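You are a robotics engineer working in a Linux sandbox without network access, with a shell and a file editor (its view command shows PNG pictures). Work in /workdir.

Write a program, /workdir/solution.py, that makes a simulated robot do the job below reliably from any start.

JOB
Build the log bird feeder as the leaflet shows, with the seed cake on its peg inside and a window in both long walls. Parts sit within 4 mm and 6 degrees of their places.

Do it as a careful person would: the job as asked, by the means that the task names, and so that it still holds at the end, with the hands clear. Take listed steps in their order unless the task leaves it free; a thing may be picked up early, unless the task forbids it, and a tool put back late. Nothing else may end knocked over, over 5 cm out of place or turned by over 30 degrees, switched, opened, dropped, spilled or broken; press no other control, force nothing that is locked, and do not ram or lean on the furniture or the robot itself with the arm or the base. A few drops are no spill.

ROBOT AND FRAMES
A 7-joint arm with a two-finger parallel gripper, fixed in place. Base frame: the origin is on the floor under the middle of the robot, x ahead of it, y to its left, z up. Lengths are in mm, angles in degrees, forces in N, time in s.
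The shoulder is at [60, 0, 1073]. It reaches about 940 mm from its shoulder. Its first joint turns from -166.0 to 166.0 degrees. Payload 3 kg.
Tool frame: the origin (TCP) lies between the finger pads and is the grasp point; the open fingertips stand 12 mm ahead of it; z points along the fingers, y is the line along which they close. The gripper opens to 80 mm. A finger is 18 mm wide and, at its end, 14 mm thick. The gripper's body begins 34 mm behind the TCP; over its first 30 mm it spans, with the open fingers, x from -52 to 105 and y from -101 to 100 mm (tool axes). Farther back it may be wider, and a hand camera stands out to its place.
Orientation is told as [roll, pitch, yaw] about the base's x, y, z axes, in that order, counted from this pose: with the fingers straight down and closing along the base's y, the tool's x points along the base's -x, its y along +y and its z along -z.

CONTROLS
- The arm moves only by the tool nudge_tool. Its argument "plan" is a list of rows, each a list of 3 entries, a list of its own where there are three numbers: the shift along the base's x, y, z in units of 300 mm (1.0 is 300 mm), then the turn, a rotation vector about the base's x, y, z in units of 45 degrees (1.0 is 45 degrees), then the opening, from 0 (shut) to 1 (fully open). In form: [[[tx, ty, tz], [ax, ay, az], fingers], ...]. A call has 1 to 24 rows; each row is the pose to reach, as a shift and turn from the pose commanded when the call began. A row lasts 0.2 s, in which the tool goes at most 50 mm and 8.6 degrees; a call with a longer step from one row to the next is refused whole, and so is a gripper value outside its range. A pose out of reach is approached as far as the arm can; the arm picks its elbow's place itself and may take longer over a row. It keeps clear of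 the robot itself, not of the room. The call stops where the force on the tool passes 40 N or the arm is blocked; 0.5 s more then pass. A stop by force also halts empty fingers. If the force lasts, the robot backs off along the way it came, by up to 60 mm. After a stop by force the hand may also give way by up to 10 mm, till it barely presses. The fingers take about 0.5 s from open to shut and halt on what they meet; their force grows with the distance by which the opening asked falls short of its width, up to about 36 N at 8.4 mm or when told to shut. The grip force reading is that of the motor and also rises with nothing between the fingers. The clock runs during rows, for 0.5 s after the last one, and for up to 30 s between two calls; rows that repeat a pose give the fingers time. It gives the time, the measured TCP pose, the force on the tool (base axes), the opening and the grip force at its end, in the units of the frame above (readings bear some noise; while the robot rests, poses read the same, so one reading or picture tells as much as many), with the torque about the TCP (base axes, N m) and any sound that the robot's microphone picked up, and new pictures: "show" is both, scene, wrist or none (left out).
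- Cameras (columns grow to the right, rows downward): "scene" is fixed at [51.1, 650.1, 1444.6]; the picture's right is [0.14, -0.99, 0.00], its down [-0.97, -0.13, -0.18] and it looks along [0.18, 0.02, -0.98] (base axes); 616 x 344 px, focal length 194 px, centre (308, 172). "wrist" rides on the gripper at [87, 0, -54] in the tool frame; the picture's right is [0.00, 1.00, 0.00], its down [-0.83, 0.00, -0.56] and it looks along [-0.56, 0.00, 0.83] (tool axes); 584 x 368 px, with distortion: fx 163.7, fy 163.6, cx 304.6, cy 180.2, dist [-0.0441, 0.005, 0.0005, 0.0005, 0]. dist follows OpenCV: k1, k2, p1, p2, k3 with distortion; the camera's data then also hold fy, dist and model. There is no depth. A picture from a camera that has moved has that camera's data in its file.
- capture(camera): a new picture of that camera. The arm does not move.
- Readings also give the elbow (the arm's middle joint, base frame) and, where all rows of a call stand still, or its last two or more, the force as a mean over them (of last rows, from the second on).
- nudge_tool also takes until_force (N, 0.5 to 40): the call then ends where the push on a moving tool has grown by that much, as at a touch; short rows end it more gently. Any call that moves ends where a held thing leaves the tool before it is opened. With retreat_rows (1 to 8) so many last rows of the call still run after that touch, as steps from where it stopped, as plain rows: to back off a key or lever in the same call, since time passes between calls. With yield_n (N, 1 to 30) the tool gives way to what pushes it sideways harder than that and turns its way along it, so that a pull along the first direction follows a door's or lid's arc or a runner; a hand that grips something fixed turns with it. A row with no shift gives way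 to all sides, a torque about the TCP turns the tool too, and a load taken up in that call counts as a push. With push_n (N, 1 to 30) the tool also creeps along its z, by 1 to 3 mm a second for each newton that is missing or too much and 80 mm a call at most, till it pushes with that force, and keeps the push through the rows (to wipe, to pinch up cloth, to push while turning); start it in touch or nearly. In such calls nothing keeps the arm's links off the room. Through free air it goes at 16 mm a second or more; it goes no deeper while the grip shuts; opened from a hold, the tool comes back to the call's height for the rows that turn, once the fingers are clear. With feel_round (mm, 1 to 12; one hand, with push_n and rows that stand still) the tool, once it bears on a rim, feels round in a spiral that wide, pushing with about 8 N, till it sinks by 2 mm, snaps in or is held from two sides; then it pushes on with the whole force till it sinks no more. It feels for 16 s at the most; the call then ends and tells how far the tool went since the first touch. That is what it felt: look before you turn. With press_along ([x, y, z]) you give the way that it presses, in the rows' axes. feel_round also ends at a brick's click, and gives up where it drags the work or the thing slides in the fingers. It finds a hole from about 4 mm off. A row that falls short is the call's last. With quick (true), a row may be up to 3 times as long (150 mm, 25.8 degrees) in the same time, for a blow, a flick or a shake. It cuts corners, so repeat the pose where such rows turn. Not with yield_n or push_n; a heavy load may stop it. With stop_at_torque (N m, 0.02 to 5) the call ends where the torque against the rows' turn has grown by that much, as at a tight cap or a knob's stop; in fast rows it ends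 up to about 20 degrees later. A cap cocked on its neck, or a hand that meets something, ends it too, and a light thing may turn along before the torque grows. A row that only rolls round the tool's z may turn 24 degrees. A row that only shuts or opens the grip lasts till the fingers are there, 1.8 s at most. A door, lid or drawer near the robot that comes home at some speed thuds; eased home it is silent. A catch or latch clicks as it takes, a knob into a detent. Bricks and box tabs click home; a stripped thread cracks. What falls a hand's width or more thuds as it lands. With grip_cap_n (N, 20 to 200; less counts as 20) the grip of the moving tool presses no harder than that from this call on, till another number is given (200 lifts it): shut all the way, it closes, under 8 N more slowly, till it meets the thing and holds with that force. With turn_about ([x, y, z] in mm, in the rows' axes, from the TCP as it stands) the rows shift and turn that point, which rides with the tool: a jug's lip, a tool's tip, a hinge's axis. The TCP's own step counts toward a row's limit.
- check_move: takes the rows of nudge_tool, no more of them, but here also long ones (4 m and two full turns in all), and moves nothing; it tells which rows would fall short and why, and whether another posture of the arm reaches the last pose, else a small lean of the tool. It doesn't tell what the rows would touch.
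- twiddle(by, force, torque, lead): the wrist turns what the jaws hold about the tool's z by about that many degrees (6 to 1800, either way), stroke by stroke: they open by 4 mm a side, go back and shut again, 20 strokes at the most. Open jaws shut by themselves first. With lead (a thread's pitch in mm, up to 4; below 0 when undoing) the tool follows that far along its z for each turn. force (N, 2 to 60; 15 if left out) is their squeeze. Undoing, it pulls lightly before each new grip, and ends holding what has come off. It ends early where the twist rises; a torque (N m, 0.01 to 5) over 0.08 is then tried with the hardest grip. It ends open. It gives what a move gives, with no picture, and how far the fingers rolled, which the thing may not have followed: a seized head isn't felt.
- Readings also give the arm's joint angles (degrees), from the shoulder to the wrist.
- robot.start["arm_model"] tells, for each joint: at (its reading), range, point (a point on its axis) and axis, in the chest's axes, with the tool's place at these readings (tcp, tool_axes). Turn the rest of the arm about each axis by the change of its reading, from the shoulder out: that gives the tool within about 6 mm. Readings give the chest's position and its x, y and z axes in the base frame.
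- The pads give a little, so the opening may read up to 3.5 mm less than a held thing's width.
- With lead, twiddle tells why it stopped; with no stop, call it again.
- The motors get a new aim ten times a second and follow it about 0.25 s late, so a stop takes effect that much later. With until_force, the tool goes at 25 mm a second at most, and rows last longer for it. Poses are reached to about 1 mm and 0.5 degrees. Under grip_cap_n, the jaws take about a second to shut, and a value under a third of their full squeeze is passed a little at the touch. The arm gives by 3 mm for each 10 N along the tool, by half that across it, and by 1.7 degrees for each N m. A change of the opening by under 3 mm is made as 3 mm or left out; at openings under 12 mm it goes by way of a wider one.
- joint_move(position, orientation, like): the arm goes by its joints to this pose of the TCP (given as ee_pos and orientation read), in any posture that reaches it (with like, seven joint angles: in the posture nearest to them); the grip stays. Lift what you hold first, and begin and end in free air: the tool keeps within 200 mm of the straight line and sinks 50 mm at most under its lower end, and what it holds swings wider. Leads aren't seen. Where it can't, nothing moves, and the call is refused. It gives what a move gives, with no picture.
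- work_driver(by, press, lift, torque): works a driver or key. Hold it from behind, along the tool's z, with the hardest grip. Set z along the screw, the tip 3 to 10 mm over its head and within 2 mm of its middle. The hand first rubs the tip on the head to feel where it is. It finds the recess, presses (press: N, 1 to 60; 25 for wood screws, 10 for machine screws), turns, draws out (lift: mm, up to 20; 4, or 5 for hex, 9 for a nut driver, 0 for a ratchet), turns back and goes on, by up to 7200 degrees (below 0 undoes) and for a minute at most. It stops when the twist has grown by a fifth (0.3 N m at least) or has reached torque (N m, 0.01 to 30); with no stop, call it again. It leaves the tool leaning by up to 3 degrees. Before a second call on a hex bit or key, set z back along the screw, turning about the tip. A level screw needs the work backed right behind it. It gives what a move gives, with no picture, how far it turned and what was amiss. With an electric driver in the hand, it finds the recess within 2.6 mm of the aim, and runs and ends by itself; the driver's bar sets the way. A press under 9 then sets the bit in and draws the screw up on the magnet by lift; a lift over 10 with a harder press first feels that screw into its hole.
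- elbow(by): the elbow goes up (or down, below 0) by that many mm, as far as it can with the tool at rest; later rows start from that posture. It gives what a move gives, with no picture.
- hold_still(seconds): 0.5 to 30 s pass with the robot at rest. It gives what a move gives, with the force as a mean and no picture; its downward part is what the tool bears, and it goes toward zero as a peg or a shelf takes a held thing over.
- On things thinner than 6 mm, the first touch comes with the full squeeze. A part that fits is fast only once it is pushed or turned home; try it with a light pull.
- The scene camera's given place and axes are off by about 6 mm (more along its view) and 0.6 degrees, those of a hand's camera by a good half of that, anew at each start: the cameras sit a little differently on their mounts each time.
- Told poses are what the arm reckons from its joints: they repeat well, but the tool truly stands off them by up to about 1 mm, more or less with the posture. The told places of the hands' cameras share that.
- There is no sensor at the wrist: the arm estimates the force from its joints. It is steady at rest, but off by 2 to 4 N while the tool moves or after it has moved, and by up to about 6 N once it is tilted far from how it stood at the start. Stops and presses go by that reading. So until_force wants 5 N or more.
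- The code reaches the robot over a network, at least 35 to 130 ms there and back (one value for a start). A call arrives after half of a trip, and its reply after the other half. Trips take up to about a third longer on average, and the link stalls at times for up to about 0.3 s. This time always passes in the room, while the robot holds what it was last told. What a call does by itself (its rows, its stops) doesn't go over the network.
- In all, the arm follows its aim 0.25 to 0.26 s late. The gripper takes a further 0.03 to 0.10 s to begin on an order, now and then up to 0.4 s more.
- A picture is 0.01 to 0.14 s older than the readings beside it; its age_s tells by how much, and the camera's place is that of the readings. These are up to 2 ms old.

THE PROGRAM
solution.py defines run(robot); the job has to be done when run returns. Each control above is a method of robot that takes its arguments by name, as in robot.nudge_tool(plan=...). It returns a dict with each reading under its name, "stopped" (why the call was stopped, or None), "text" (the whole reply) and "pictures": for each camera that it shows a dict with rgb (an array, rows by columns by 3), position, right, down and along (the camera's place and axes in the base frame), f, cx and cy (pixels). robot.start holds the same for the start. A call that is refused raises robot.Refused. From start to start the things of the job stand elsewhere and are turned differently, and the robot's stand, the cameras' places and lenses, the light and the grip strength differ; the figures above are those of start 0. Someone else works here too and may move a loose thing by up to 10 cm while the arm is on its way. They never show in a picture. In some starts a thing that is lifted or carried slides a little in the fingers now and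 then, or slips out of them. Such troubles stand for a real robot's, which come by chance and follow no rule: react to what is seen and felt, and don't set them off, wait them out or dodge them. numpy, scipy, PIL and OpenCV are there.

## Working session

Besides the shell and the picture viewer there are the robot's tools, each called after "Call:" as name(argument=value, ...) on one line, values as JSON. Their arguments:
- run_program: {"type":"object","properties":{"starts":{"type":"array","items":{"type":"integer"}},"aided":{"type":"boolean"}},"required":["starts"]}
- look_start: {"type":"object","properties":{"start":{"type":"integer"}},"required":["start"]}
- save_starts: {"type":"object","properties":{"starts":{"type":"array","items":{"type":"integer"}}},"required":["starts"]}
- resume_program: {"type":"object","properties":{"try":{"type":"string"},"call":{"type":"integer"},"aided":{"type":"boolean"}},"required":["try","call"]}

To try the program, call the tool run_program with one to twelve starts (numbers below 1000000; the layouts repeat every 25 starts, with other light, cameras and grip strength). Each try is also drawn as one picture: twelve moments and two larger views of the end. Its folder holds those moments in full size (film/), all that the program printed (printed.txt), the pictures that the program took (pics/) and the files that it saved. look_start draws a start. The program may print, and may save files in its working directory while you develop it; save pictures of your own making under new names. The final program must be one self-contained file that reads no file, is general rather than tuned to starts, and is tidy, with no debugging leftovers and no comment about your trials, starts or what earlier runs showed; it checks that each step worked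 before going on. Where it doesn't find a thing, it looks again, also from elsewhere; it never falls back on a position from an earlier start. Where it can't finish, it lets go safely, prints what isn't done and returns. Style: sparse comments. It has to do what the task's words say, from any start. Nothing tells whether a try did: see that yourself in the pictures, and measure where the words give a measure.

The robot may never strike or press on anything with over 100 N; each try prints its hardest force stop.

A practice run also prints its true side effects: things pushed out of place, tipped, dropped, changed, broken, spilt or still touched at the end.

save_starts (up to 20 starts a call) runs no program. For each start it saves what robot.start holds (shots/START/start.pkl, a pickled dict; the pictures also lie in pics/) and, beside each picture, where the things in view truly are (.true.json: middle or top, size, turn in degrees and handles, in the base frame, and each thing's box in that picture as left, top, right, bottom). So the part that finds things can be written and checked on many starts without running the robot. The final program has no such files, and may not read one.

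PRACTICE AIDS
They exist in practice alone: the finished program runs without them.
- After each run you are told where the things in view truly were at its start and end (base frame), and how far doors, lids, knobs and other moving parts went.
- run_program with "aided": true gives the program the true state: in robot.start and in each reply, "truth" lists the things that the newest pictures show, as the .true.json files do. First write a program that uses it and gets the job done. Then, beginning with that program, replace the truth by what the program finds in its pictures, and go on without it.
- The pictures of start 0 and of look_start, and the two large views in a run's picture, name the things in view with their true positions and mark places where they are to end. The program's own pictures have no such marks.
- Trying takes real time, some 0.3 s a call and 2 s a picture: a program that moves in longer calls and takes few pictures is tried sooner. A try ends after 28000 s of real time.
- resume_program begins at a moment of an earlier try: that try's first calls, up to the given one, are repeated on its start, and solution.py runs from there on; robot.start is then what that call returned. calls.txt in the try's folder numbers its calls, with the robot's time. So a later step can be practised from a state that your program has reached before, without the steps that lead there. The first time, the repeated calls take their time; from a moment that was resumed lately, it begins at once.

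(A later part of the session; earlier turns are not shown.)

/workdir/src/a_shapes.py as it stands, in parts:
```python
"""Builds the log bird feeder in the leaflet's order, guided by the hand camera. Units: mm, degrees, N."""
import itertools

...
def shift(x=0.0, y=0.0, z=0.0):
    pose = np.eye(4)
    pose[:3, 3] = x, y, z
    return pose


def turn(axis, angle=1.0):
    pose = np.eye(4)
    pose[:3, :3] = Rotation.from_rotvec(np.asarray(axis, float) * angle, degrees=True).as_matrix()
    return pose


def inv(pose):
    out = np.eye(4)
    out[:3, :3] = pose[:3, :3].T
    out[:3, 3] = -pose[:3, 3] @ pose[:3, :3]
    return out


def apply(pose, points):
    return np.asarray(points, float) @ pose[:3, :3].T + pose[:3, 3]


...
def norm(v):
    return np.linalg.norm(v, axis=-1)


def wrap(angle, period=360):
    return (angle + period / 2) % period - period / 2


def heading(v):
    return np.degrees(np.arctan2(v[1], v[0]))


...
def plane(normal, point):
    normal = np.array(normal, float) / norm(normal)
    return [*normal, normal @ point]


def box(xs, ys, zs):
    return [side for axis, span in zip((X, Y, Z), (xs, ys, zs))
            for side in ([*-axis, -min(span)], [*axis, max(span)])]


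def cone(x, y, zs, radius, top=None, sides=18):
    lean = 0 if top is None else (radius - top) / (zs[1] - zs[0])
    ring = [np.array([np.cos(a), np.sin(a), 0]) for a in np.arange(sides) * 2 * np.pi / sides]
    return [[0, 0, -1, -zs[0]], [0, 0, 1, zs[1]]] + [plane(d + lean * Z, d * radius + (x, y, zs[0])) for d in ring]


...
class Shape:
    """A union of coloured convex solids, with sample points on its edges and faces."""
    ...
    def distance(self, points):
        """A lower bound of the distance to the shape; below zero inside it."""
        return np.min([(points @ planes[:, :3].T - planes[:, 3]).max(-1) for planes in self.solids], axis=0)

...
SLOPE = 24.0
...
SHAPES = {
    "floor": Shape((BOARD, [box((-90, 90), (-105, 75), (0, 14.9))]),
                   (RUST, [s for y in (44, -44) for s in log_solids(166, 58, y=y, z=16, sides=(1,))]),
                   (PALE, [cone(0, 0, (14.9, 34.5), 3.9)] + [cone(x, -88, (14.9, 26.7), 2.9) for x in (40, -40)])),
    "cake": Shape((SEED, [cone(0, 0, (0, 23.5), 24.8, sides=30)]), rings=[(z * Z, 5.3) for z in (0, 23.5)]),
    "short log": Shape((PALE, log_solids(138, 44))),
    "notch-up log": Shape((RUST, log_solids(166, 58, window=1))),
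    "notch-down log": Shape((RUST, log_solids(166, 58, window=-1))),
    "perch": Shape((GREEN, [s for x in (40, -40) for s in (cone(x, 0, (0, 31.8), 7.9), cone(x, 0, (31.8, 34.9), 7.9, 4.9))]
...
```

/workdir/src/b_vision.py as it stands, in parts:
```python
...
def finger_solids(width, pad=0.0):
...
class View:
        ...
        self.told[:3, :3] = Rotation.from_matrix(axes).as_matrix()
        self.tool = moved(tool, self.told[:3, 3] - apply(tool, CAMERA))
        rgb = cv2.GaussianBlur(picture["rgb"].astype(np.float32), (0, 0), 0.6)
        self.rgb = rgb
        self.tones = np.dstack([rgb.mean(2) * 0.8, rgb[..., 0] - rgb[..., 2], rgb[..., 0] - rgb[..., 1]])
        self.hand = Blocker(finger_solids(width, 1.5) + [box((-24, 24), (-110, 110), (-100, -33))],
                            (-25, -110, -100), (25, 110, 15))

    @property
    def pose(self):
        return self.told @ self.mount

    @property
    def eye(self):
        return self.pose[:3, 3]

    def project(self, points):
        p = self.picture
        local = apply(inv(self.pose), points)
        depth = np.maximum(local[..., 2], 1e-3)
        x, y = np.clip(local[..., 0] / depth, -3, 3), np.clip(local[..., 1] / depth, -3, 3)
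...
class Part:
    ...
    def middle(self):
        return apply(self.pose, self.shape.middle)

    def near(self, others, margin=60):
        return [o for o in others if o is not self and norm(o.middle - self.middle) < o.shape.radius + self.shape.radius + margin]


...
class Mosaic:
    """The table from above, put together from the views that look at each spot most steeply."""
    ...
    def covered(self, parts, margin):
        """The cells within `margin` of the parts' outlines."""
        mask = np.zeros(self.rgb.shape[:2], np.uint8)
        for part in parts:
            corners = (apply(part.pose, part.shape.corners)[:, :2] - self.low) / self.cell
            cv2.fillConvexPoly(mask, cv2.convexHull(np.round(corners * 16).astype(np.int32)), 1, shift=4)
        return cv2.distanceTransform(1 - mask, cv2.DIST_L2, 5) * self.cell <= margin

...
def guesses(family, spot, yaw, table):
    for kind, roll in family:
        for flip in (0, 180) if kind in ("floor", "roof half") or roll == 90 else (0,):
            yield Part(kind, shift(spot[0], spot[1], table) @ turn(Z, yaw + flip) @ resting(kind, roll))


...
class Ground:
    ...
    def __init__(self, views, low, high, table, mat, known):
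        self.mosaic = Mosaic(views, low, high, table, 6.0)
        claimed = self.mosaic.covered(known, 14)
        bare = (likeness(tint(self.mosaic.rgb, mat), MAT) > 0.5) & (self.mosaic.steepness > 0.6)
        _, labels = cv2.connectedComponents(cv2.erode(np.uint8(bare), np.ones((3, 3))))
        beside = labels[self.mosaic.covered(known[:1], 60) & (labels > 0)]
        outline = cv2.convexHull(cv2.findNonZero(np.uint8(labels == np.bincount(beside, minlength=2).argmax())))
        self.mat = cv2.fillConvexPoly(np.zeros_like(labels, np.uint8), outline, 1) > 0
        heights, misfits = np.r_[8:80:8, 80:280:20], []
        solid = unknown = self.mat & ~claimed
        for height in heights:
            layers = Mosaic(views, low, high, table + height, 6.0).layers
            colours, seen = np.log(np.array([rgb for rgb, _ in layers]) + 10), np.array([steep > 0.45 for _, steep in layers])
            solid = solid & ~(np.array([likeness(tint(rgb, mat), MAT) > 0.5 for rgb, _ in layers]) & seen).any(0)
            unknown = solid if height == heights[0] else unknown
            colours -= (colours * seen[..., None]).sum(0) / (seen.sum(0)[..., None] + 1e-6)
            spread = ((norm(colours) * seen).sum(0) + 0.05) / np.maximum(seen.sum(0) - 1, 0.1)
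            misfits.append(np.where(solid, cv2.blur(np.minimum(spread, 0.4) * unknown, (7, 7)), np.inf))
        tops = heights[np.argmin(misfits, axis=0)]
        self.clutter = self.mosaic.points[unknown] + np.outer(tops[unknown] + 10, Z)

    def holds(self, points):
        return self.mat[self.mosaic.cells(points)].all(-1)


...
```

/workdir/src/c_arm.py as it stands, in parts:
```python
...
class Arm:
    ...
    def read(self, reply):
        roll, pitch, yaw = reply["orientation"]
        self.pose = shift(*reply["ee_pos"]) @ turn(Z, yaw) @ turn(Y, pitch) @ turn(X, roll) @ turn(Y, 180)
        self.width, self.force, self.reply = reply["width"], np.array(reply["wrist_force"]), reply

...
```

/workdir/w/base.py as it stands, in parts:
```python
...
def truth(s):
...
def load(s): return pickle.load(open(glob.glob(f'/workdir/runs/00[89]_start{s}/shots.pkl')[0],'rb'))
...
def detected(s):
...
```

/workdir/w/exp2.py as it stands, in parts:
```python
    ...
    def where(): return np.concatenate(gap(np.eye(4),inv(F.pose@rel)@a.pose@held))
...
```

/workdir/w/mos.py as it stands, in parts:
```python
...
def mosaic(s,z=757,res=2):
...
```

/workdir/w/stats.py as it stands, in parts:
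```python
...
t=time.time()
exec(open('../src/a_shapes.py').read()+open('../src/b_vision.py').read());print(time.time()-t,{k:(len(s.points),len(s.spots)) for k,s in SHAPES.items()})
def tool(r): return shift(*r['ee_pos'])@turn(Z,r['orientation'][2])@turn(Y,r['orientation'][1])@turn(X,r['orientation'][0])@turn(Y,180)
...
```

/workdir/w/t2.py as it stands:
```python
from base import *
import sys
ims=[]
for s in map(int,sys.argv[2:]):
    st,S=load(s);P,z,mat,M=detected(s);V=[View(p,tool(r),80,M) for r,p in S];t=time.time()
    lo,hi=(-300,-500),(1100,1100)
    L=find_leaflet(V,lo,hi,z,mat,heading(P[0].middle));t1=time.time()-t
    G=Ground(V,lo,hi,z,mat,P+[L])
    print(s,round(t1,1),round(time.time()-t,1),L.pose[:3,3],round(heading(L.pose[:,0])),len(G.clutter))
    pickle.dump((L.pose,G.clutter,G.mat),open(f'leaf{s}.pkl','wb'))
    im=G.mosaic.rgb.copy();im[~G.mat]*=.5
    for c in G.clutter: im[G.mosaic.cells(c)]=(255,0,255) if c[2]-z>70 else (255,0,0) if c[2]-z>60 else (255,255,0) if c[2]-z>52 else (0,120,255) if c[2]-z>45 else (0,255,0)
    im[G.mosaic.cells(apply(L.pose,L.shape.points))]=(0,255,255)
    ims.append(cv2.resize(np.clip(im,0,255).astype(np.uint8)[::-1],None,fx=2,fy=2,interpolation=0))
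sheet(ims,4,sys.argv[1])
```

View /workdir/w/b.png

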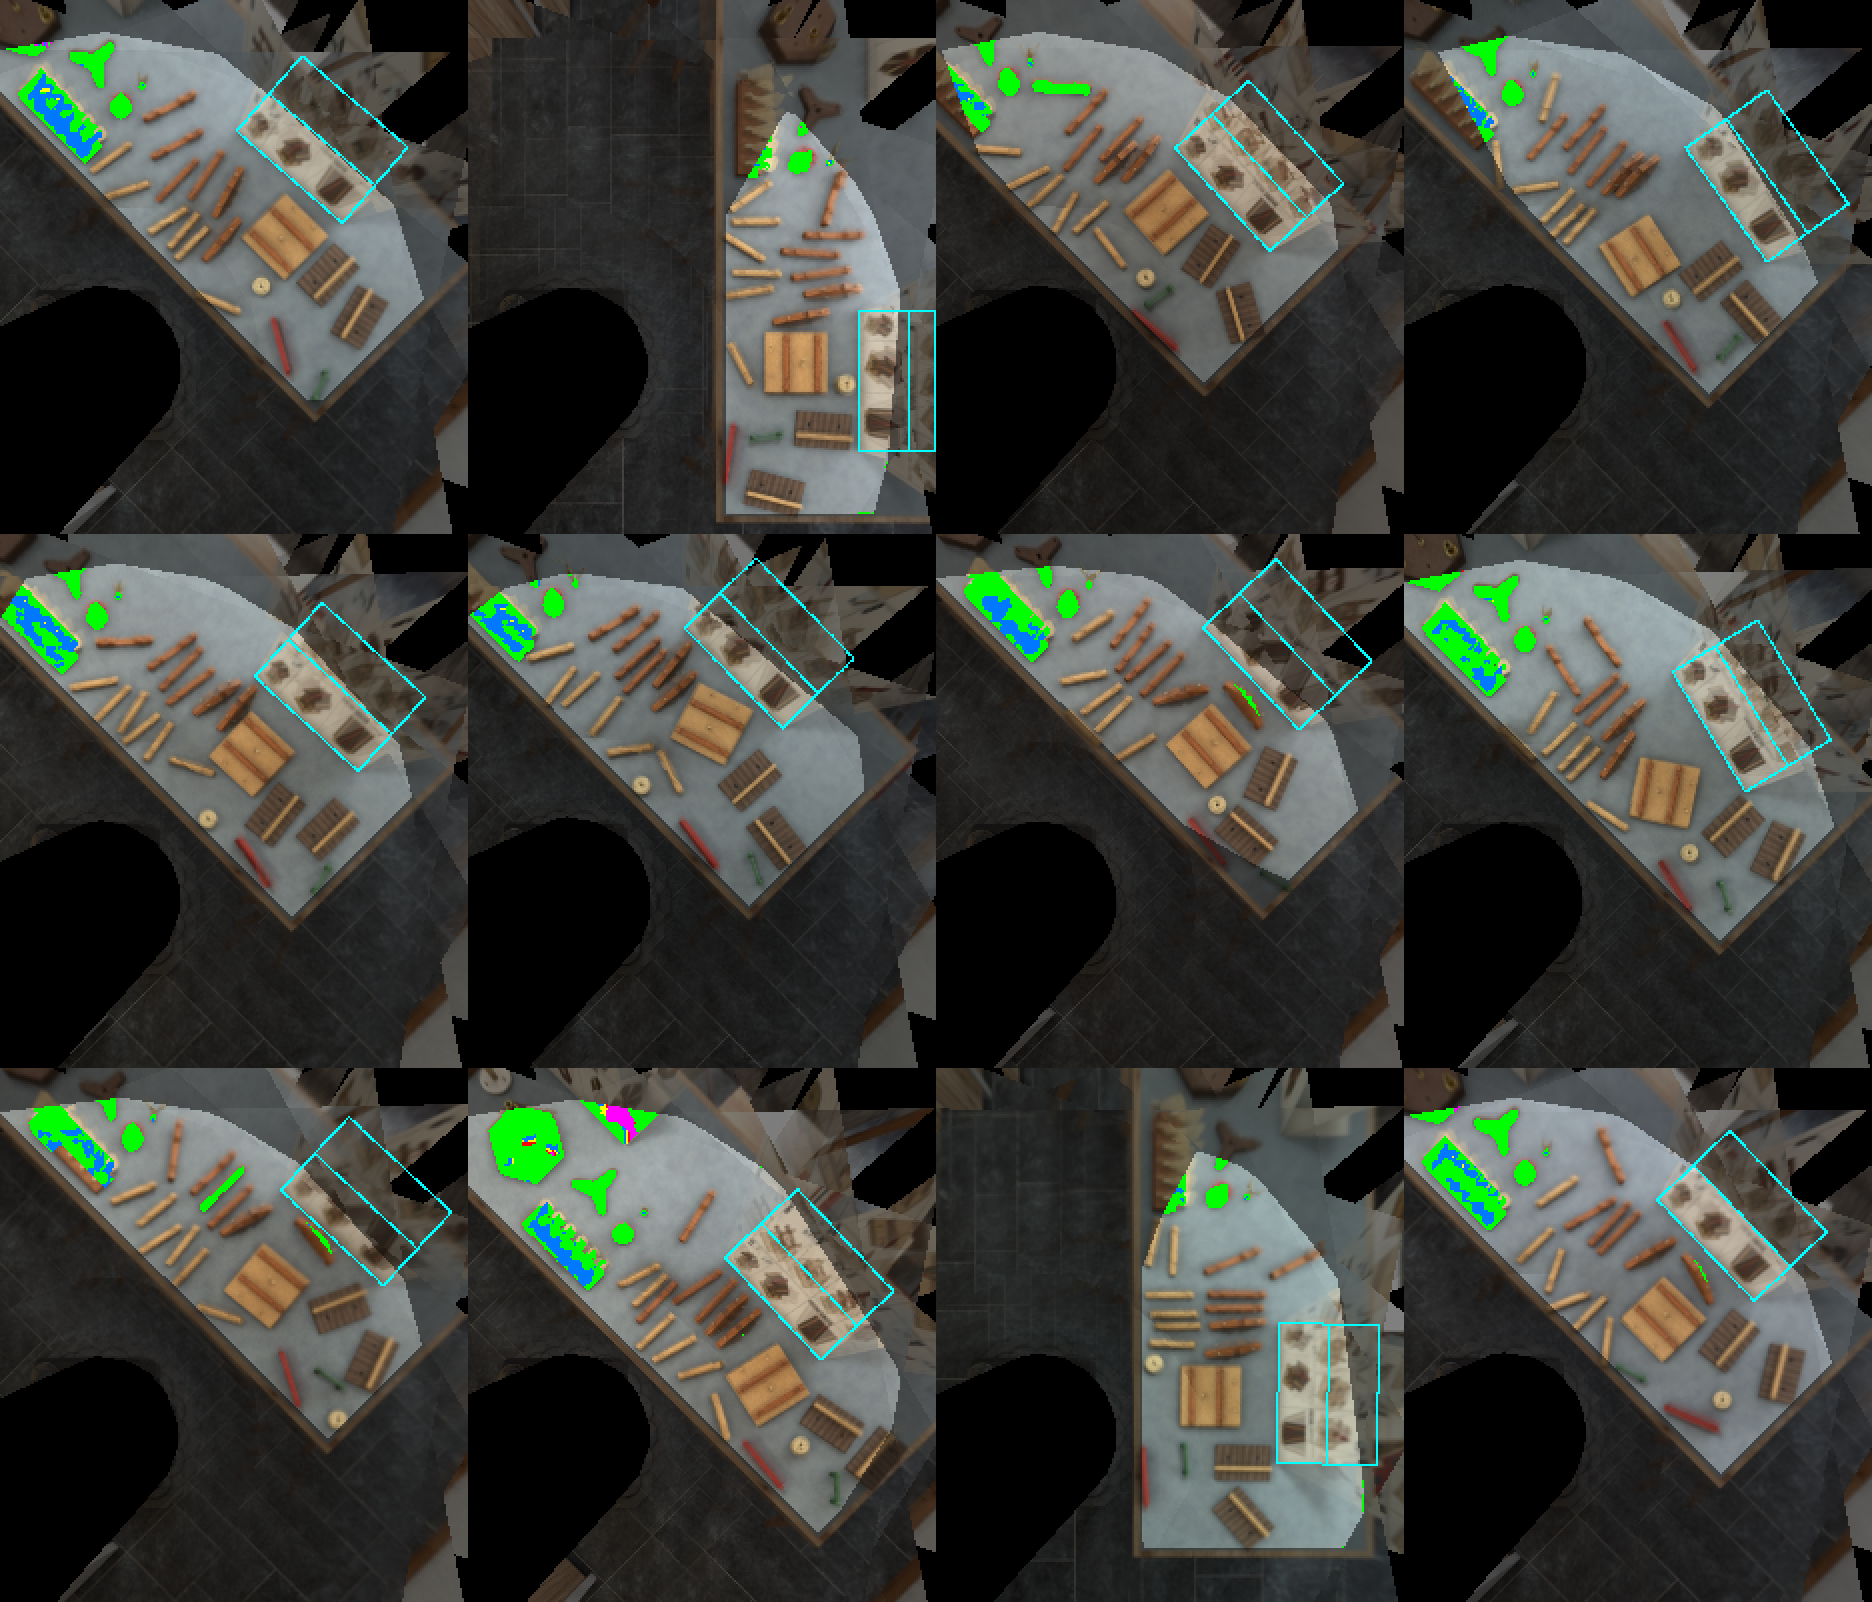

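```bash
cd /workdir; git init -q . 2>/dev/null; mv src/c_arm.py src/d_arm.py; python3 - <<'E'
s=open('src/b_vision.py').read()
s=s.replace('''        claimed = self.mosaic.covered(known, 14)
''','''        claimed = np.any([self.mosaic.covered([p], np.clip(0.6 * p.shape.high[2], 12, 30)) for p in known], axis=0)
''')
s=s.replace('''        outline = cv2.convexHull(cv2.findNonZero(np.uint8(labels == np.bincount(beside, minlength=2).argmax())))
''','''        outline = cv2.convexHull(cv2.findNonZero(np.uint8(labels == np.bincount(beside, minlength=2).argmax())))
''')
s=s.replace('''        tops = heights[np.argmin(misfits, axis=0)]
''','''        tops = cv2.dilate(np.float32(heights[np.argmin(misfits, axis=0)] * unknown), np.ones((3, 3)))
''').replace("tops[unknown] + 10","tops[unknown] + 8")
s=s.replace('''    def near(self, others''','''    @property
    def skin(self):
        return apply(self.pose, self.shape.skin)

    def near(self, others''')
open('src/b_vision.py','w').write(s)
E
cat > src/c_plan.py <<'E'


# ---------------------------------------------------------------- the leaflet's steps

def roof_slot(side):
    return turn(Z, side) @ shift(45, 0, 112) @ turn(Z, -90) @ turn(X, -SLOPE) @ shift(0, 14.6, -3.25)


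def across(height):
    return [shift(x, 0, height) @ turn(Z, 90) for x in (58, -58)]


def lengthwise(height):
    return [shift(0, y, height) for y in (44, -44)]


# Each step has a kind, its places on the floor and the step that it rests on.
STEPS = [("cake", [shift(0, 0, 15)], None), ("short log", across(16), None), ("notch-up log", lengthwise(28), 1),
         ("short log", across(40), 2), ("notch-down log", lengthwise(52), 3), ("short log", across(64), 4),
         ("perch", [shift(0, -88, 15)], None), ("gable", lengthwise(76), 5), ("ridge", [shift(0, 0, 104) @ turn(Z, 90)], 7),
         ("roof half", [roof_slot(0), roof_slot(180)], 7)]

# Where each kind is pinched (y, width), how far from its middle it rests, and how deep it is lowered into its seat.
Build = namedtuple("Build", "y width span depth")
BUILD = {"cake": Build(0, 49.6, 0, 20), "short log": Build(0, 18, 44, 6), "notch-up log": Build(0, 18, 58, 6),
         "notch-down log": Build(0, 18, 58, 6), "perch": Build(0, 9.6, 40, 12), "gable": Build(0, 18, 58, 6),
         "ridge": Build(0, 13.6, 44, 21), "roof half": Build(17, 11.3, 44, 22)}


def symmetries(kind):
    return [turn(Z, a) for a in {"cake": range(0, 360, 15), "roof half": (0,)}.get(kind, (0, 180))]


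# ---------------------------------------------------------------- planning

SHOULDER = np.array([60, 0, 1073])
DOWN = turn(Y, 180)
FINGER = Shape((0, finger_solids(0)[:2])).skin
BODY = Shape((0, [box((-32, 32), (-102, 102), (-100, -34)) + [plane((d * 12, 0, 10), (d * 22, 0, -34)) for d in (1, -1)],
                  box((-53, 0), (-40, 40), (-100, -58)), box((0, 80), (-16, 16), (-100, -58)),
                  box((68, 116), (-18, 18), (-95, -42))]), spacing=6).skin
WRIST = Shape((0, [cone(0, 0, (-260, -100), 60, sides=8)]), spacing=30).skin
SET_ASIDE = 15.0
Grasp = namedtuple("Grasp", "cost part tool opening")


def hand_points(opening):
    finger = FINGER + opening / 2 * Y
    return np.vstack([BODY[BODY[:, 2] > -90], WRIST, finger, finger * (1, -1, 1)]).astype(np.float32)


def twist(poses):
    """The hand's yaw against the line from the shoulder, in the range that the wrist turns through."""
    return wrap(heading(-poses[..., :2, 0].T) - heading((poses[..., :3, 3] - SHOULDER).T) - 45) + 45


def strain(poses):
    """How awkward each tool pose is for the arm; infinite where it is out of reach."""
    axis = poses[:, :3, 2]
    back = SHOULDER - (poses[:, :3, 3] - 207 * axis)
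    along = (back * axis).sum(1)
    stretch, wrung = np.hypot(along, norm(back - along[:, None] * axis) - 88), abs(twist(poses) - 45)
    cost = np.maximum(stretch - 680, 0) / 10 + np.maximum(wrung - 100, 0) / 25
    return np.where((stretch < 710) & (wrung < 157) & (axis[:, 2] < -0.6), cost, np.inf)


class Relief:
    """The heights of everything on the table around a spot."""

    def __init__(self, clouds, table, centre, extent=300, cell=1.0):
        self.low, self.cell, self.widened = np.float32(centre[:2] - extent), cell, {}
        self.heights = np.full((int(2 * extent / cell),) * 2, table, np.float32)
        points = np.vstack(clouds)
        points = points[(abs(points[:, :2] - centre[:2]) < extent - cell).all(1)]
        np.maximum.at(self.heights, self.index(points), np.float32(points[:, 2]))

    def index(self, points):
        cells = np.clip((points[..., :2] - self.low) / self.cell, 0, len(self.heights) - 1).astype(np.int32)
        return cells[..., 0], cells[..., 1]

    def room(self, poses, points, margin):
        """How far the points, carried by each pose, stay above the things widened by the margin."""
        if margin not in self.widened:
            x, y = np.meshgrid(*[np.arange(-(margin // self.cell), margin // self.cell + 1) * self.cell] * 2)
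            self.widened[margin] = cv2.dilate(self.heights, np.uint8(np.hypot(x, y) <= margin))
        poses = np.float32(poses)
        world = np.float32(points) @ poses[:, :3, :3].transpose(0, 2, 1) + poses[:, None, :3, 3]
        return (world[..., 2] - self.widened[margin][self.index(world)]).min(1)

    def crowding(self, poses, opening):
        """A cost for how near the hand comes to things; infinite where it would touch."""
        cost, points = strain(poses), hand_points(opening)
        for margin, price in ((1.5, np.inf), (3, 3), (6, 1)):
            open_ = np.nonzero(np.isfinite(cost))[0]
            cost[open_[self.room(poses[open_], points, margin) < margin - 0.1]] += price
        return cost


@functools.cache
def grips(kind):
    """Tool poses in the part's frame, cheapest first, with costs, openings and whether they do for building."""
    shape, build = SHAPES[kind], BUILD[kind]
    reach = shape.high[0] - 8 if build.span else 0
    pad = np.array(list(itertools.product(np.linspace(-7.5, 7.5, 6), [0], np.linspace(-4.5, 10.5, 6))))
    options = []
    for x, z, pitch in itertools.product(np.arange(-(reach // 9), reach // 9 + 1) * 9, np.arange(14, shape.high[2] + 9, 3),
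                                         (0, 10, -10, 20, -20, 30, -30, 40, -40)):
        pose = shift(x, build.y, z) @ turn(Y, pitch) @ DOWN
        touching = (shape.distance(apply(pose, pad) + (build.width / 2 - 1) * Y) < 0).mean()
        for roll in (0, 8, -8, 15, -15, 22, -22) if touching > 0.24 else ():
            steady = roll == 0 and abs(pitch) <= 20 and abs(x) <= 0.66 * build.span
            cost = 4 * (1 - touching) + (x / 35) ** 2 + (pitch / 14) ** 2 + abs(roll) / 2
            tilted = pose @ turn(X, roll)
            spins = symmetries(kind) if kind == "cake" else [np.eye(4)]
            options += [(cost, spin @ tilted @ turn(Z, flip), build.width + 7 + 0.6 * abs(roll), steady)
                        for spin in spins for flip in ((0,) if kind == "cake" else (0, 180))]
    return [np.array(column) for column in zip(*sorted(options, key=lambda option: option[0]))]


class Scene:
    """What is known of the table: the house so far (its floor first), the loose parts and what else is in the way."""

    def __init__(self, table, floor, loose, fixtures, ground):
        self.table, self.house, self.loose, self.fixtures, self.ground = table, [floor], loose, fixtures, ground

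    @property
    def floor(self):
        return self.house[0]

    def relief(self, parts, centre, **size):
        return Relief([p.skin for p in parts + self.fixtures] + [self.ground.clutter], self.table, centre, **size)

    def others(self, part):
        return [p for p in self.house + self.loose if p is not part]

    def planned(self, first, last):
        return [Part(kind, self.floor.pose @ slot) for kind, slots, _ in STEPS[first:last] for slot in slots]

    def seats(self, kind, slots):
        return np.array([self.floor.pose @ slot @ spin for slot in slots for spin in symmetries(kind)])

    def grasp(self, part, obstacles, slots=()):
        """The best grasp of the part; one that doesn't let it be built into a slot costs SET_ASIDE more."""
        costs, poses, openings, steady = grips(part.kind)
        around, itself = self.relief(obstacles, part.middle), Relief([part.skin], self.table, part.middle, 200)
        site = self.relief(obstacles, self.floor.middle) if slots else None
        costs = costs + SET_ASIDE * ~steady + 1e3 * np.isinf(strain(part.pose @ poses))
        order = np.argsort(costs, kind="stable")
        best = Grasp(np.inf, part, None, None)
        for chunk in np.array_split(order, len(order) // 60 + 1):
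            if costs[chunk[0]] >= min(best.cost, 1e3):
                break
            for opening in np.unique(openings[chunk]):
                chosen = chunk[openings[chunk] == opening]
                chosen = chosen[itself.room(part.pose @ poses[chosen], hand_points(opening), 1.5) > 1]
                total = costs[chosen] + around.crowding(part.pose @ poses[chosen], opening)
                if site:
                    fit_for = np.nonzero(steady[chosen] & (total < best.cost))[0]
                    total[fit_for] += np.min([site.crowding(seat @ poses[chosen[fit_for]], BUILD[part.kind].width + 5)
                                              for seat in self.seats(part.kind, slots)], axis=0).clip(max=SET_ASIDE)
                if len(total) and total.min() < best.cost:
                    best = Grasp(total.min(), part, poses[chosen[total.argmin()]], opening)
        for wider in (8, 8) if best.tool is not None else ():
            if around.room(part.pose @ best.tool[None], hand_points(best.opening + wider), 3)[0] > 1:
                best = best._replace(opening=best.opening + wider)
        return best

    def seat_for(self, part, held, slots):
        """The index of the slot, and the spin in it, that suit this hold; None if there is no such."""
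        tool = inv(held)
        if abs(tool[0, 3]) > 0.66 * BUILD[part.kind].span + 8 or tool[2, 2] > -0.88:
            return None
        site = self.relief(self.others(part), self.floor.middle)
        costs = site.crowding(self.seats(part.kind, slots) @ tool, BUILD[part.kind].width + 5)
        spins = symmetries(part.kind)
        return (costs.argmin() // len(spins), spins[costs.argmin() % len(spins)]) if np.isfinite(costs.min()) else None

    def next_grasp(self, part, slots=(), avoid=()):
        """A grasp of the part or, if it is hemmed in, of a loose part that has to go first."""
        direct = self.grasp(part, self.others(part), slots)
        if direct.tool is not None or len(avoid) > 1:
            return direct
        neighbours = [p for p in part.near(self.loose) if p not in avoid]
        groups = [[p] for p in neighbours] + [list(pair) for pair in itertools.combinations(neighbours, 2)]
        if np.isfinite(self.grasp(part, self.house).cost):
            for group in sorted(groups, key=lambda g: sum(norm(p.middle - part.middle) for p in g))[:12]:
                if np.isfinite(self.grasp(part, [p for p in self.others(part) if p not in group]).cost):
                    first = self.next_grasp(group[0], (), avoid + (part,))
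                    if first.tool is not None:
                        return first._replace(cost=first.cost + 2 * SET_ASIDE)
        return direct

    def endangered(self, step, spared):
        """A loose part that the hand could hardly get at once this step is built."""
        coming = self.planned(step, step + 1)
        for part in self.floor.near(self.loose, 60):
            if part is not spared:
                later = [p for p in part.near(self.loose) if turn_of(p.kind, step) >= turn_of(part.kind, step) and p is not spared]
                if self.grasp(part, self.house + coming + later).cost > self.grasp(part, self.house + later).cost + 8:
                    return part
        return None

    def free_spot(self, part, held, step):
        """A pose on the bare mat where the held part can be put down, and picked up well when its turn comes."""
        centre = self.floor.middle
        now = self.relief(self.others(part), centre, extent=800, cell=4.0)
        later = self.relief(self.others(part) + self.planned(step, turn_of(part.kind, step, last=True) + 1), centre, extent=800, cell=4.0)
        places = self.ground.mosaic.points[::2, ::2][self.ground.mat[::2, ::2]]
        places = places[abs(norm(places[:, :2] - SHOULDER[:2]) - 560) < 200]
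        upright = shift(*-part.shape.middle[:2])
        poses = np.tile([turn(Z, yaw) @ upright for yaw in range(0, 360, 15)], (len(places), 1, 1))
        poses[:, :3, 3] += np.repeat(places, 24, axis=0)
        costs = norm(poses[:, :2, 3] - part.pose[:2, 3]) / 60 + abs(wrap(heading(poses[:, :2, 0].T) - heading(part.pose[:, 0]))) / 90
        costs += strain(poses @ inv(held))
        outline = part.shape.skin[::len(part.shape.skin) // 60] * (1, 1, 0) + Z
        usual = grips(part.kind)[1][grips(part.kind)[3]][:4]
        for margin in (32, 24, 12):
            for chunk in np.array_split(poses[np.argsort(costs)[:np.isfinite(costs).sum()]], 200):
                chunk = chunk[self.ground.holds(outline @ chunk[:, :3, :3].transpose(0, 2, 1) + chunk[:, None, :3, 3])]
                chunk = chunk[later.room(chunk, outline, margin) > 0]
                chunk = chunk[now.room(chunk @ inv(held), hand_points(BUILD[part.kind].width + 8), 8) > 0]
                easy = [(strain(chunk @ grip) < 2) & (later.room(chunk @ grip, hand_points(BUILD[part.kind].width + 10), 12) > 1)
                        for grip in usual]
                for pose in chunk[np.any(easy, axis=0)]:
                    return pose
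        return None


def turn_of(kind, step, last=False):
    """The next step, or the last, that takes a part of this kind."""
    return ([k for k in range(step, len(STEPS)) if STEPS[k][0] == kind] or [step])[-last]
E
sed -i 's/^import itertools$/import functools\nimport itertools\nfrom collections import namedtuple/' src/a_shapes.py
cat > w/t4.py <<'E'
from base import *
import sys
class G(Ground):
    def __init__(s,z,cl,mat):
        s.clutter,s.mat=cl,mat;m=s.mosaic=Mosaic.__new__(Mosaic);m.low=np.array((-300.,-500));m.cell=6.
        x,y=np.meshgrid(np.arange(-300,1100,6.),np.arange(-500,1100,6.));m.points=np.dstack([x,y,x*0+z]);m.rgb=np.zeros(x.shape+(3,))
def desc(g):
    t=g.tool;r=Rotation.from_matrix((t@DOWN)[:3,:3]).as_euler('xyz',degrees=True)
    return '%s c%.0f x%.0f z%.0f p%.0f r%.0f'%(g.part.kind[:7],g.cost,t[0,3],t[2,3],r[1],r[0])
def scene(s):
    P,z,mat,M=detected(s);L,cl,mm=pickle.load(open(f'/workdir/w/leaf{s}.pkl','rb'))
    T=truth(s)
    for p in P:
        for q in T:
            if norm(p.middle-q.middle)<15:p.kind,p.shape=q.kind,q.shape
    return Scene(z,P[0],P[1:],[Part('leaflet',L)],G(z,cl,mm))
if __name__=='__main__':
  for s in map(int,sys.argv[1:]):
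    sc=scene(s);t=time.time();out=[]
    for k,(kind,slots,_) in enumerate(STEPS):
        slots=list(slots);n=0
        while slots and n<8:
            n+=1
            c=[p for p in sc.loose if p.kind==kind]
            if not c: out.append('NONE '+kind);break
            gs=[sc.grasp(p,sc.others(p),slots) for p in c]
            if all(g.tool is None for g in gs): gs=[sc.next_grasp(p,slots) for p in c]
            g=min(gs,key=lambda g:g.cost+norm(g.part.middle-sc.floor.middle)/80)
            if g.tool is None: out.append('!!!NOGRASP '+kind);sc.loose.remove(c[0]);slots.pop();continue
            e=sc.endangered(k,g.part);why='far'
            if e:
                g2=sc.next_grasp(e);why='room'
                if g2.tool is None: out.append('!!stuck '+e.kind);e=None
                else: g=g2
            t0=g.tool
            if abs(t0[1,2])>.01 and g.part.kind!='cake':
                gg=grips(g.part.kind)[1];m=(abs(gg[:,1,2])<1e-6)&(norm(gg[:,:3,3]-t0[:3,3])<1e-3);t0=gg[m][norm(gg[m][:,:3,0]-t0[:3,0]).argmin()]
            seat=sc.seat_for(g.part,inv(t0),slots) if g.part.kind==kind and not e else None
            if seat:
                if g.cost>7: out.append('('+desc(g)+')')
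                g.part.pose=sc.floor.pose@slots.pop(seat[0])@seat[1];sc.loose.remove(g.part);sc.house.append(g.part)
            else:
                p=sc.free_spot(g.part,inv(t0),k)
                out.append(f'[{k} {why} '+desc(g)+(' d%.0f]'%norm(p[:2,3]-g.part.pose[:2,3]) if p is not None else ' !!!NOSPOT]'))
                if p is not None:g.part.pose=p
                else: break
        if n>=8: out.append('!!!LOOP')
    print(s,round(time.time()-t),*out,flush=True)
E
cd w; export OMP_NUM_THREADS=1; time (python3 t2.py a.png 0 1 2 3 5 6 7 8 9 10 11 12 > o1.txt 2>&1 &  python3 t2.py b.png 13 14 15 16 17 18 19 20 21 22 23 24 > o2.txt 2>&1; wait); time python3 t4.py 0 1
```

```text
0 12
1 12 [7 room gable c3 x-18 z50 p-0 r0 d137]
real	1m31.018s
user	2m52.987s
sys	0m1.760s

real	0m25.544s
user	0m22.732s
sys	0m2.427s
```

```bash
cd /workdir/w; export OMP_NUM_THREADS=1; time (timeout 550 python3 t4.py 2 3 5 6 7 8 9 10 11 12 13 > o1.txt 2>&1 &  timeout 550 python3 t4.py 14 15 16 17 18 19 20 21 22 23 24 > o2.txt 2>&1; wait); cat o1.txt o2.txt
```

```text
2 18
3 15 [4 room short l c8 x18 z20 p-20 r0 d123] [4 far notch-d c33 x-72 z26 p20 r8 d56] [9 far roof ha c31 x72 z26 p-30 r-0 d131]
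5 17 [2 far notch-u c26 x-45 z23 p0 r-8 d351] [4 far notch-d c25 x-72 z26 p-20 r0 d42]
6 5
7 11 (notch-u c8 x-36 z26 p-20 r0) [4 far notch-d c21 x54 z23 p-0 r0 d84] NONE gable
8 10 [4 far notch-d c38 x72 z26 p-0 r-22 d55]
9 11 (short l c27 x-18 z26 p20 r-8) [7 room gable c3 x18 z50 p-0 r0 d129] !!!NOGRASP roof half
10 6
11 10
12 10 [7 room gable c3 x-18 z50 p-0 r0 d110]
13 6 (perch c7 x9 z35 p10 r0)
14 12 (notch-u c8 x-36 z17 p-10 r0) [2 far notch-u c26 x-72 z26 p-20 r0 d354] [5 room gable c2 x-18 z41 p-0 r0 d73]
15 14 NONE notch-up log [6 far perch c17 x0 z23 p-0 r0 d11] [6 far perch c17 x0 z23 p-0 r0 d0] [6 far perch c17 x0 z23 p-0 r0 d0] [6 far perch c17 x0 z23 p-0 r0 d0] [6 far perch c17 x0 z23 p-0 r0 d0] [6 far perch c17 x0 z23 p-0 r0 d0] [6 far perch c17 x0 z23 p-0 r0 d0] [6 far perch c17 x0 z23 p-0 r0 d0] !!!LOOP
16 22 [6 far perch c17 x0 z23 p-0 r0 d20] [6 far perch c17 x0 z23 p-0 r0 d0] [6 far perch c17 x0 z23 p-0 r0 d0] [6 far perch c17 x0 z23 p-0 r0 d0] [6 far perch c17 x0 z23 p-0 r0 d0] [6 far perch c17 x0 z23 p-0 r0 d0] [6 far perch c17 x0 z23 p-0 r0 d0] [6 far perch c17 x0 z23 p-0 r0 d0] !!!LOOP
17 8 (perch c9 x-9 z35 p10 r0)
18 12 (notch-u c7 x-36 z20 p10 r0) [5 room gable c1 x-18 z38 p-0 r0 d102] [6 far perch c17 x0 z23 p-0 r0 d9] [6 far perch c17 x0 z23 p-0 r0 d0] [6 far perch c17 x0 z23 p-0 r0 d0] [6 far perch c17 x0 z23 p-0 r0 d0] [6 far perch c17 x0 z23 p-0 r0 d0] [6 far perch c17 x0 z23 p-0 r0 d0] [6 far perch c17 x0 z23 p-0 r0 d0] [6 far perch c17 x0 z23 p-0 r0 d0] !!!LOOP
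19 11 [4 room gable c21 x-18 z35 p-10 r-8 d309]
20 8
21 14 (notch-u c7 x-36 z20 p-10 r0) !!!NOGRASP notch-down log (gable c24 x18 z44 p-10 r-8)
22 8 [9 far roof ha c24 x-54 z23 p-20 r0 d102]
23 33 (notch-u c9 x-36 z26 p20 r0) (short l c33 x-9 z26 p-0 r22)
24 11 [2 far notch-u c24 x-72 z20 p-10 r0 d109] (perch c7 x9 z35 p10 r0) [7 room gable c3 x-18 z47 p-0 r0 d263]
real	2m32.079s
user	4m23.120s
sys	0m2.607s
```

```bash
cd /workdir/w; cat > t5.py <<'E'
from t4 import *
for s in [0,1,2,3,5,6,7,8,9,10,11,12,13,14,15,16,17,18,19,20,21,22,23,24]:
    sc=scene(s);L=sc.fixtures[0];F=sc.floor;rel=inv(L.pose)@F.pose
    sc.house+=sc.planned(0,6);site=sc.relief(sc.house,F.middle);g=shift(0,0,32)@DOWN
    se=sc.seats('perch',STEPS[6][1])@g
    roof=[min(np.hypot(*(lambda p:(lambda b,a:(b@a,norm(b-(b@a)*a)-88))(SHOULDER-(p[:3,3]-207*p[:3,2]),p[:3,2]))(F.pose@sl@shift(0,17,20)@DOWN)) for _ in [0]) for sl in STEPS[9][1]]
    print(s,'floor rel leaflet',rel[:2,3].round(),round(heading(rel[:,0])),'r',round(norm(F.pose[:2,3]-(60,0))),'perch',site.crowding(se,14.6),site.room(se,hand_points(14.6),1.5),strain(se),'roof stretch',np.round(roof))
E
python3 t5.py
```

```text
0 floor rel leaflet [  48. -156.] -94 r 608 perch [inf inf] [-0.5 -0.5] [0.87 0.  ] roof stretch [369. 692.]
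1 floor rel leaflet [  45. -194.] 101 r 561 perch [inf inf] [-0.5 -0.5] [ 0. inf] roof stretch [639. 330.]
2 floor rel leaflet [ -87. -238.] -48 r 521 perch [inf inf] [-0.5 -0.5] [inf  0.] roof stretch [325. 575.]
3 floor rel leaflet [  41. -315.] 128 r 473 perch [inf inf] [-0.5 -0.5] [0.   1.92] roof stretch [455. 371.]
5 floor rel leaflet [  34. -198.] 108 r 567 perch [inf inf] [-1.86 -1.86] [0.   1.93] roof stretch [651. 331.]
6 floor rel leaflet [  54. -371.] -88 r 413 perch [inf inf] [-1.86 -1.86] [0.86 0.  ] roof stretch [180. 498.]
7 floor rel leaflet [  -9. -183.] 11 r 585 perch [inf inf] [-0.5 -0.5] [1.5 0. ] roof stretch [514. 526.]
8 floor rel leaflet [ 112. -334.] 7 r 483 perch [inf inf] [-1.86 -1.86] [0.99 0.  ] roof stretch [446. 400.]
9 floor rel leaflet [ -43. -166.] -95 r 645 perch [inf inf] [-1.86 -1.86] [0.99 0.  ] roof stretch [406. 730.]
10 floor rel leaflet [ -32. -146.] 28 r 559 perch [inf inf] [-0.5 -0.5] [0.02 0.  ] roof stretch [571. 413.]
11 floor rel leaflet [ 107. -191.] -91 r 567 perch [inf inf] [-0.5 -0.5] [0.77 0.  ] roof stretch [329. 651.]
12 floor rel leaflet [  11. -173.] 85 r 559 perch [inf inf] [-1.86 -1.86] [ 0. inf] roof stretch [637. 332.]
13 floor rel leaflet [ 105. -163.] 176 r 608 perch [inf inf] [-1.86 -1.86] [0.   1.16] roof stretch [523. 562.]
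14 floor rel leaflet [ -54. -177.] 0 r 632 perch [inf inf] [-0.5 -0.5] [1.45 0.  ] roof stretch [563. 569.]
15 floor rel leaflet [-101. -151.] 89 r 568 perch [inf inf] [-1.86 -1.86] [0.   1.19] roof stretch [648. 334.]
16 floor rel leaflet [ -28. -316.] 178 r 462 perch [inf inf] [-1.86 -1.86] [0.   1.78] roof stretch [434. 372.]
17 floor rel leaflet [ -59. -165.] -1 r 601 perch [inf inf] [-1.86 -1.86] [1.45 0.  ] roof stretch [533. 539.]
18 floor rel leaflet [  58. -161.] -162 r 626 perch [inf inf] [-1.86 -1.86] [0.   1.13] roof stretch [538. 581.]
19 floor rel leaflet [  61. -220.] -1 r 659 perch [inf inf] [-1.86 -1.86] [1.56 0.  ] roof stretch [583. 603.]
20 floor rel leaflet [  75. -221.] 137 r 517 perch [inf inf] [-0.5 -0.5] [ 0. inf] roof stretch [571. 323.]
21 floor rel leaflet [ -47. -228.] 3 r 635 perch [inf inf] [-1.86 -1.86] [1.19 0.  ] roof stretch [582. 557.]
22 floor rel leaflet [ 170. -172.] -101 r 558 perch [inf inf] [-0.5 -0.5] [1.77 0.  ] roof stretch [329. 636.]
23 floor rel leaflet [  11. -219.] -180 r 458 perch [inf inf] [-0.5 -0.5] [0.   1.91] roof stretch [440. 358.]
24 floor rel leaflet [  61. -222.] 1 r 553 perch [inf inf] [-1.86 -1.86] [1.17 0.  ] roof stretch [504. 476.]
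```

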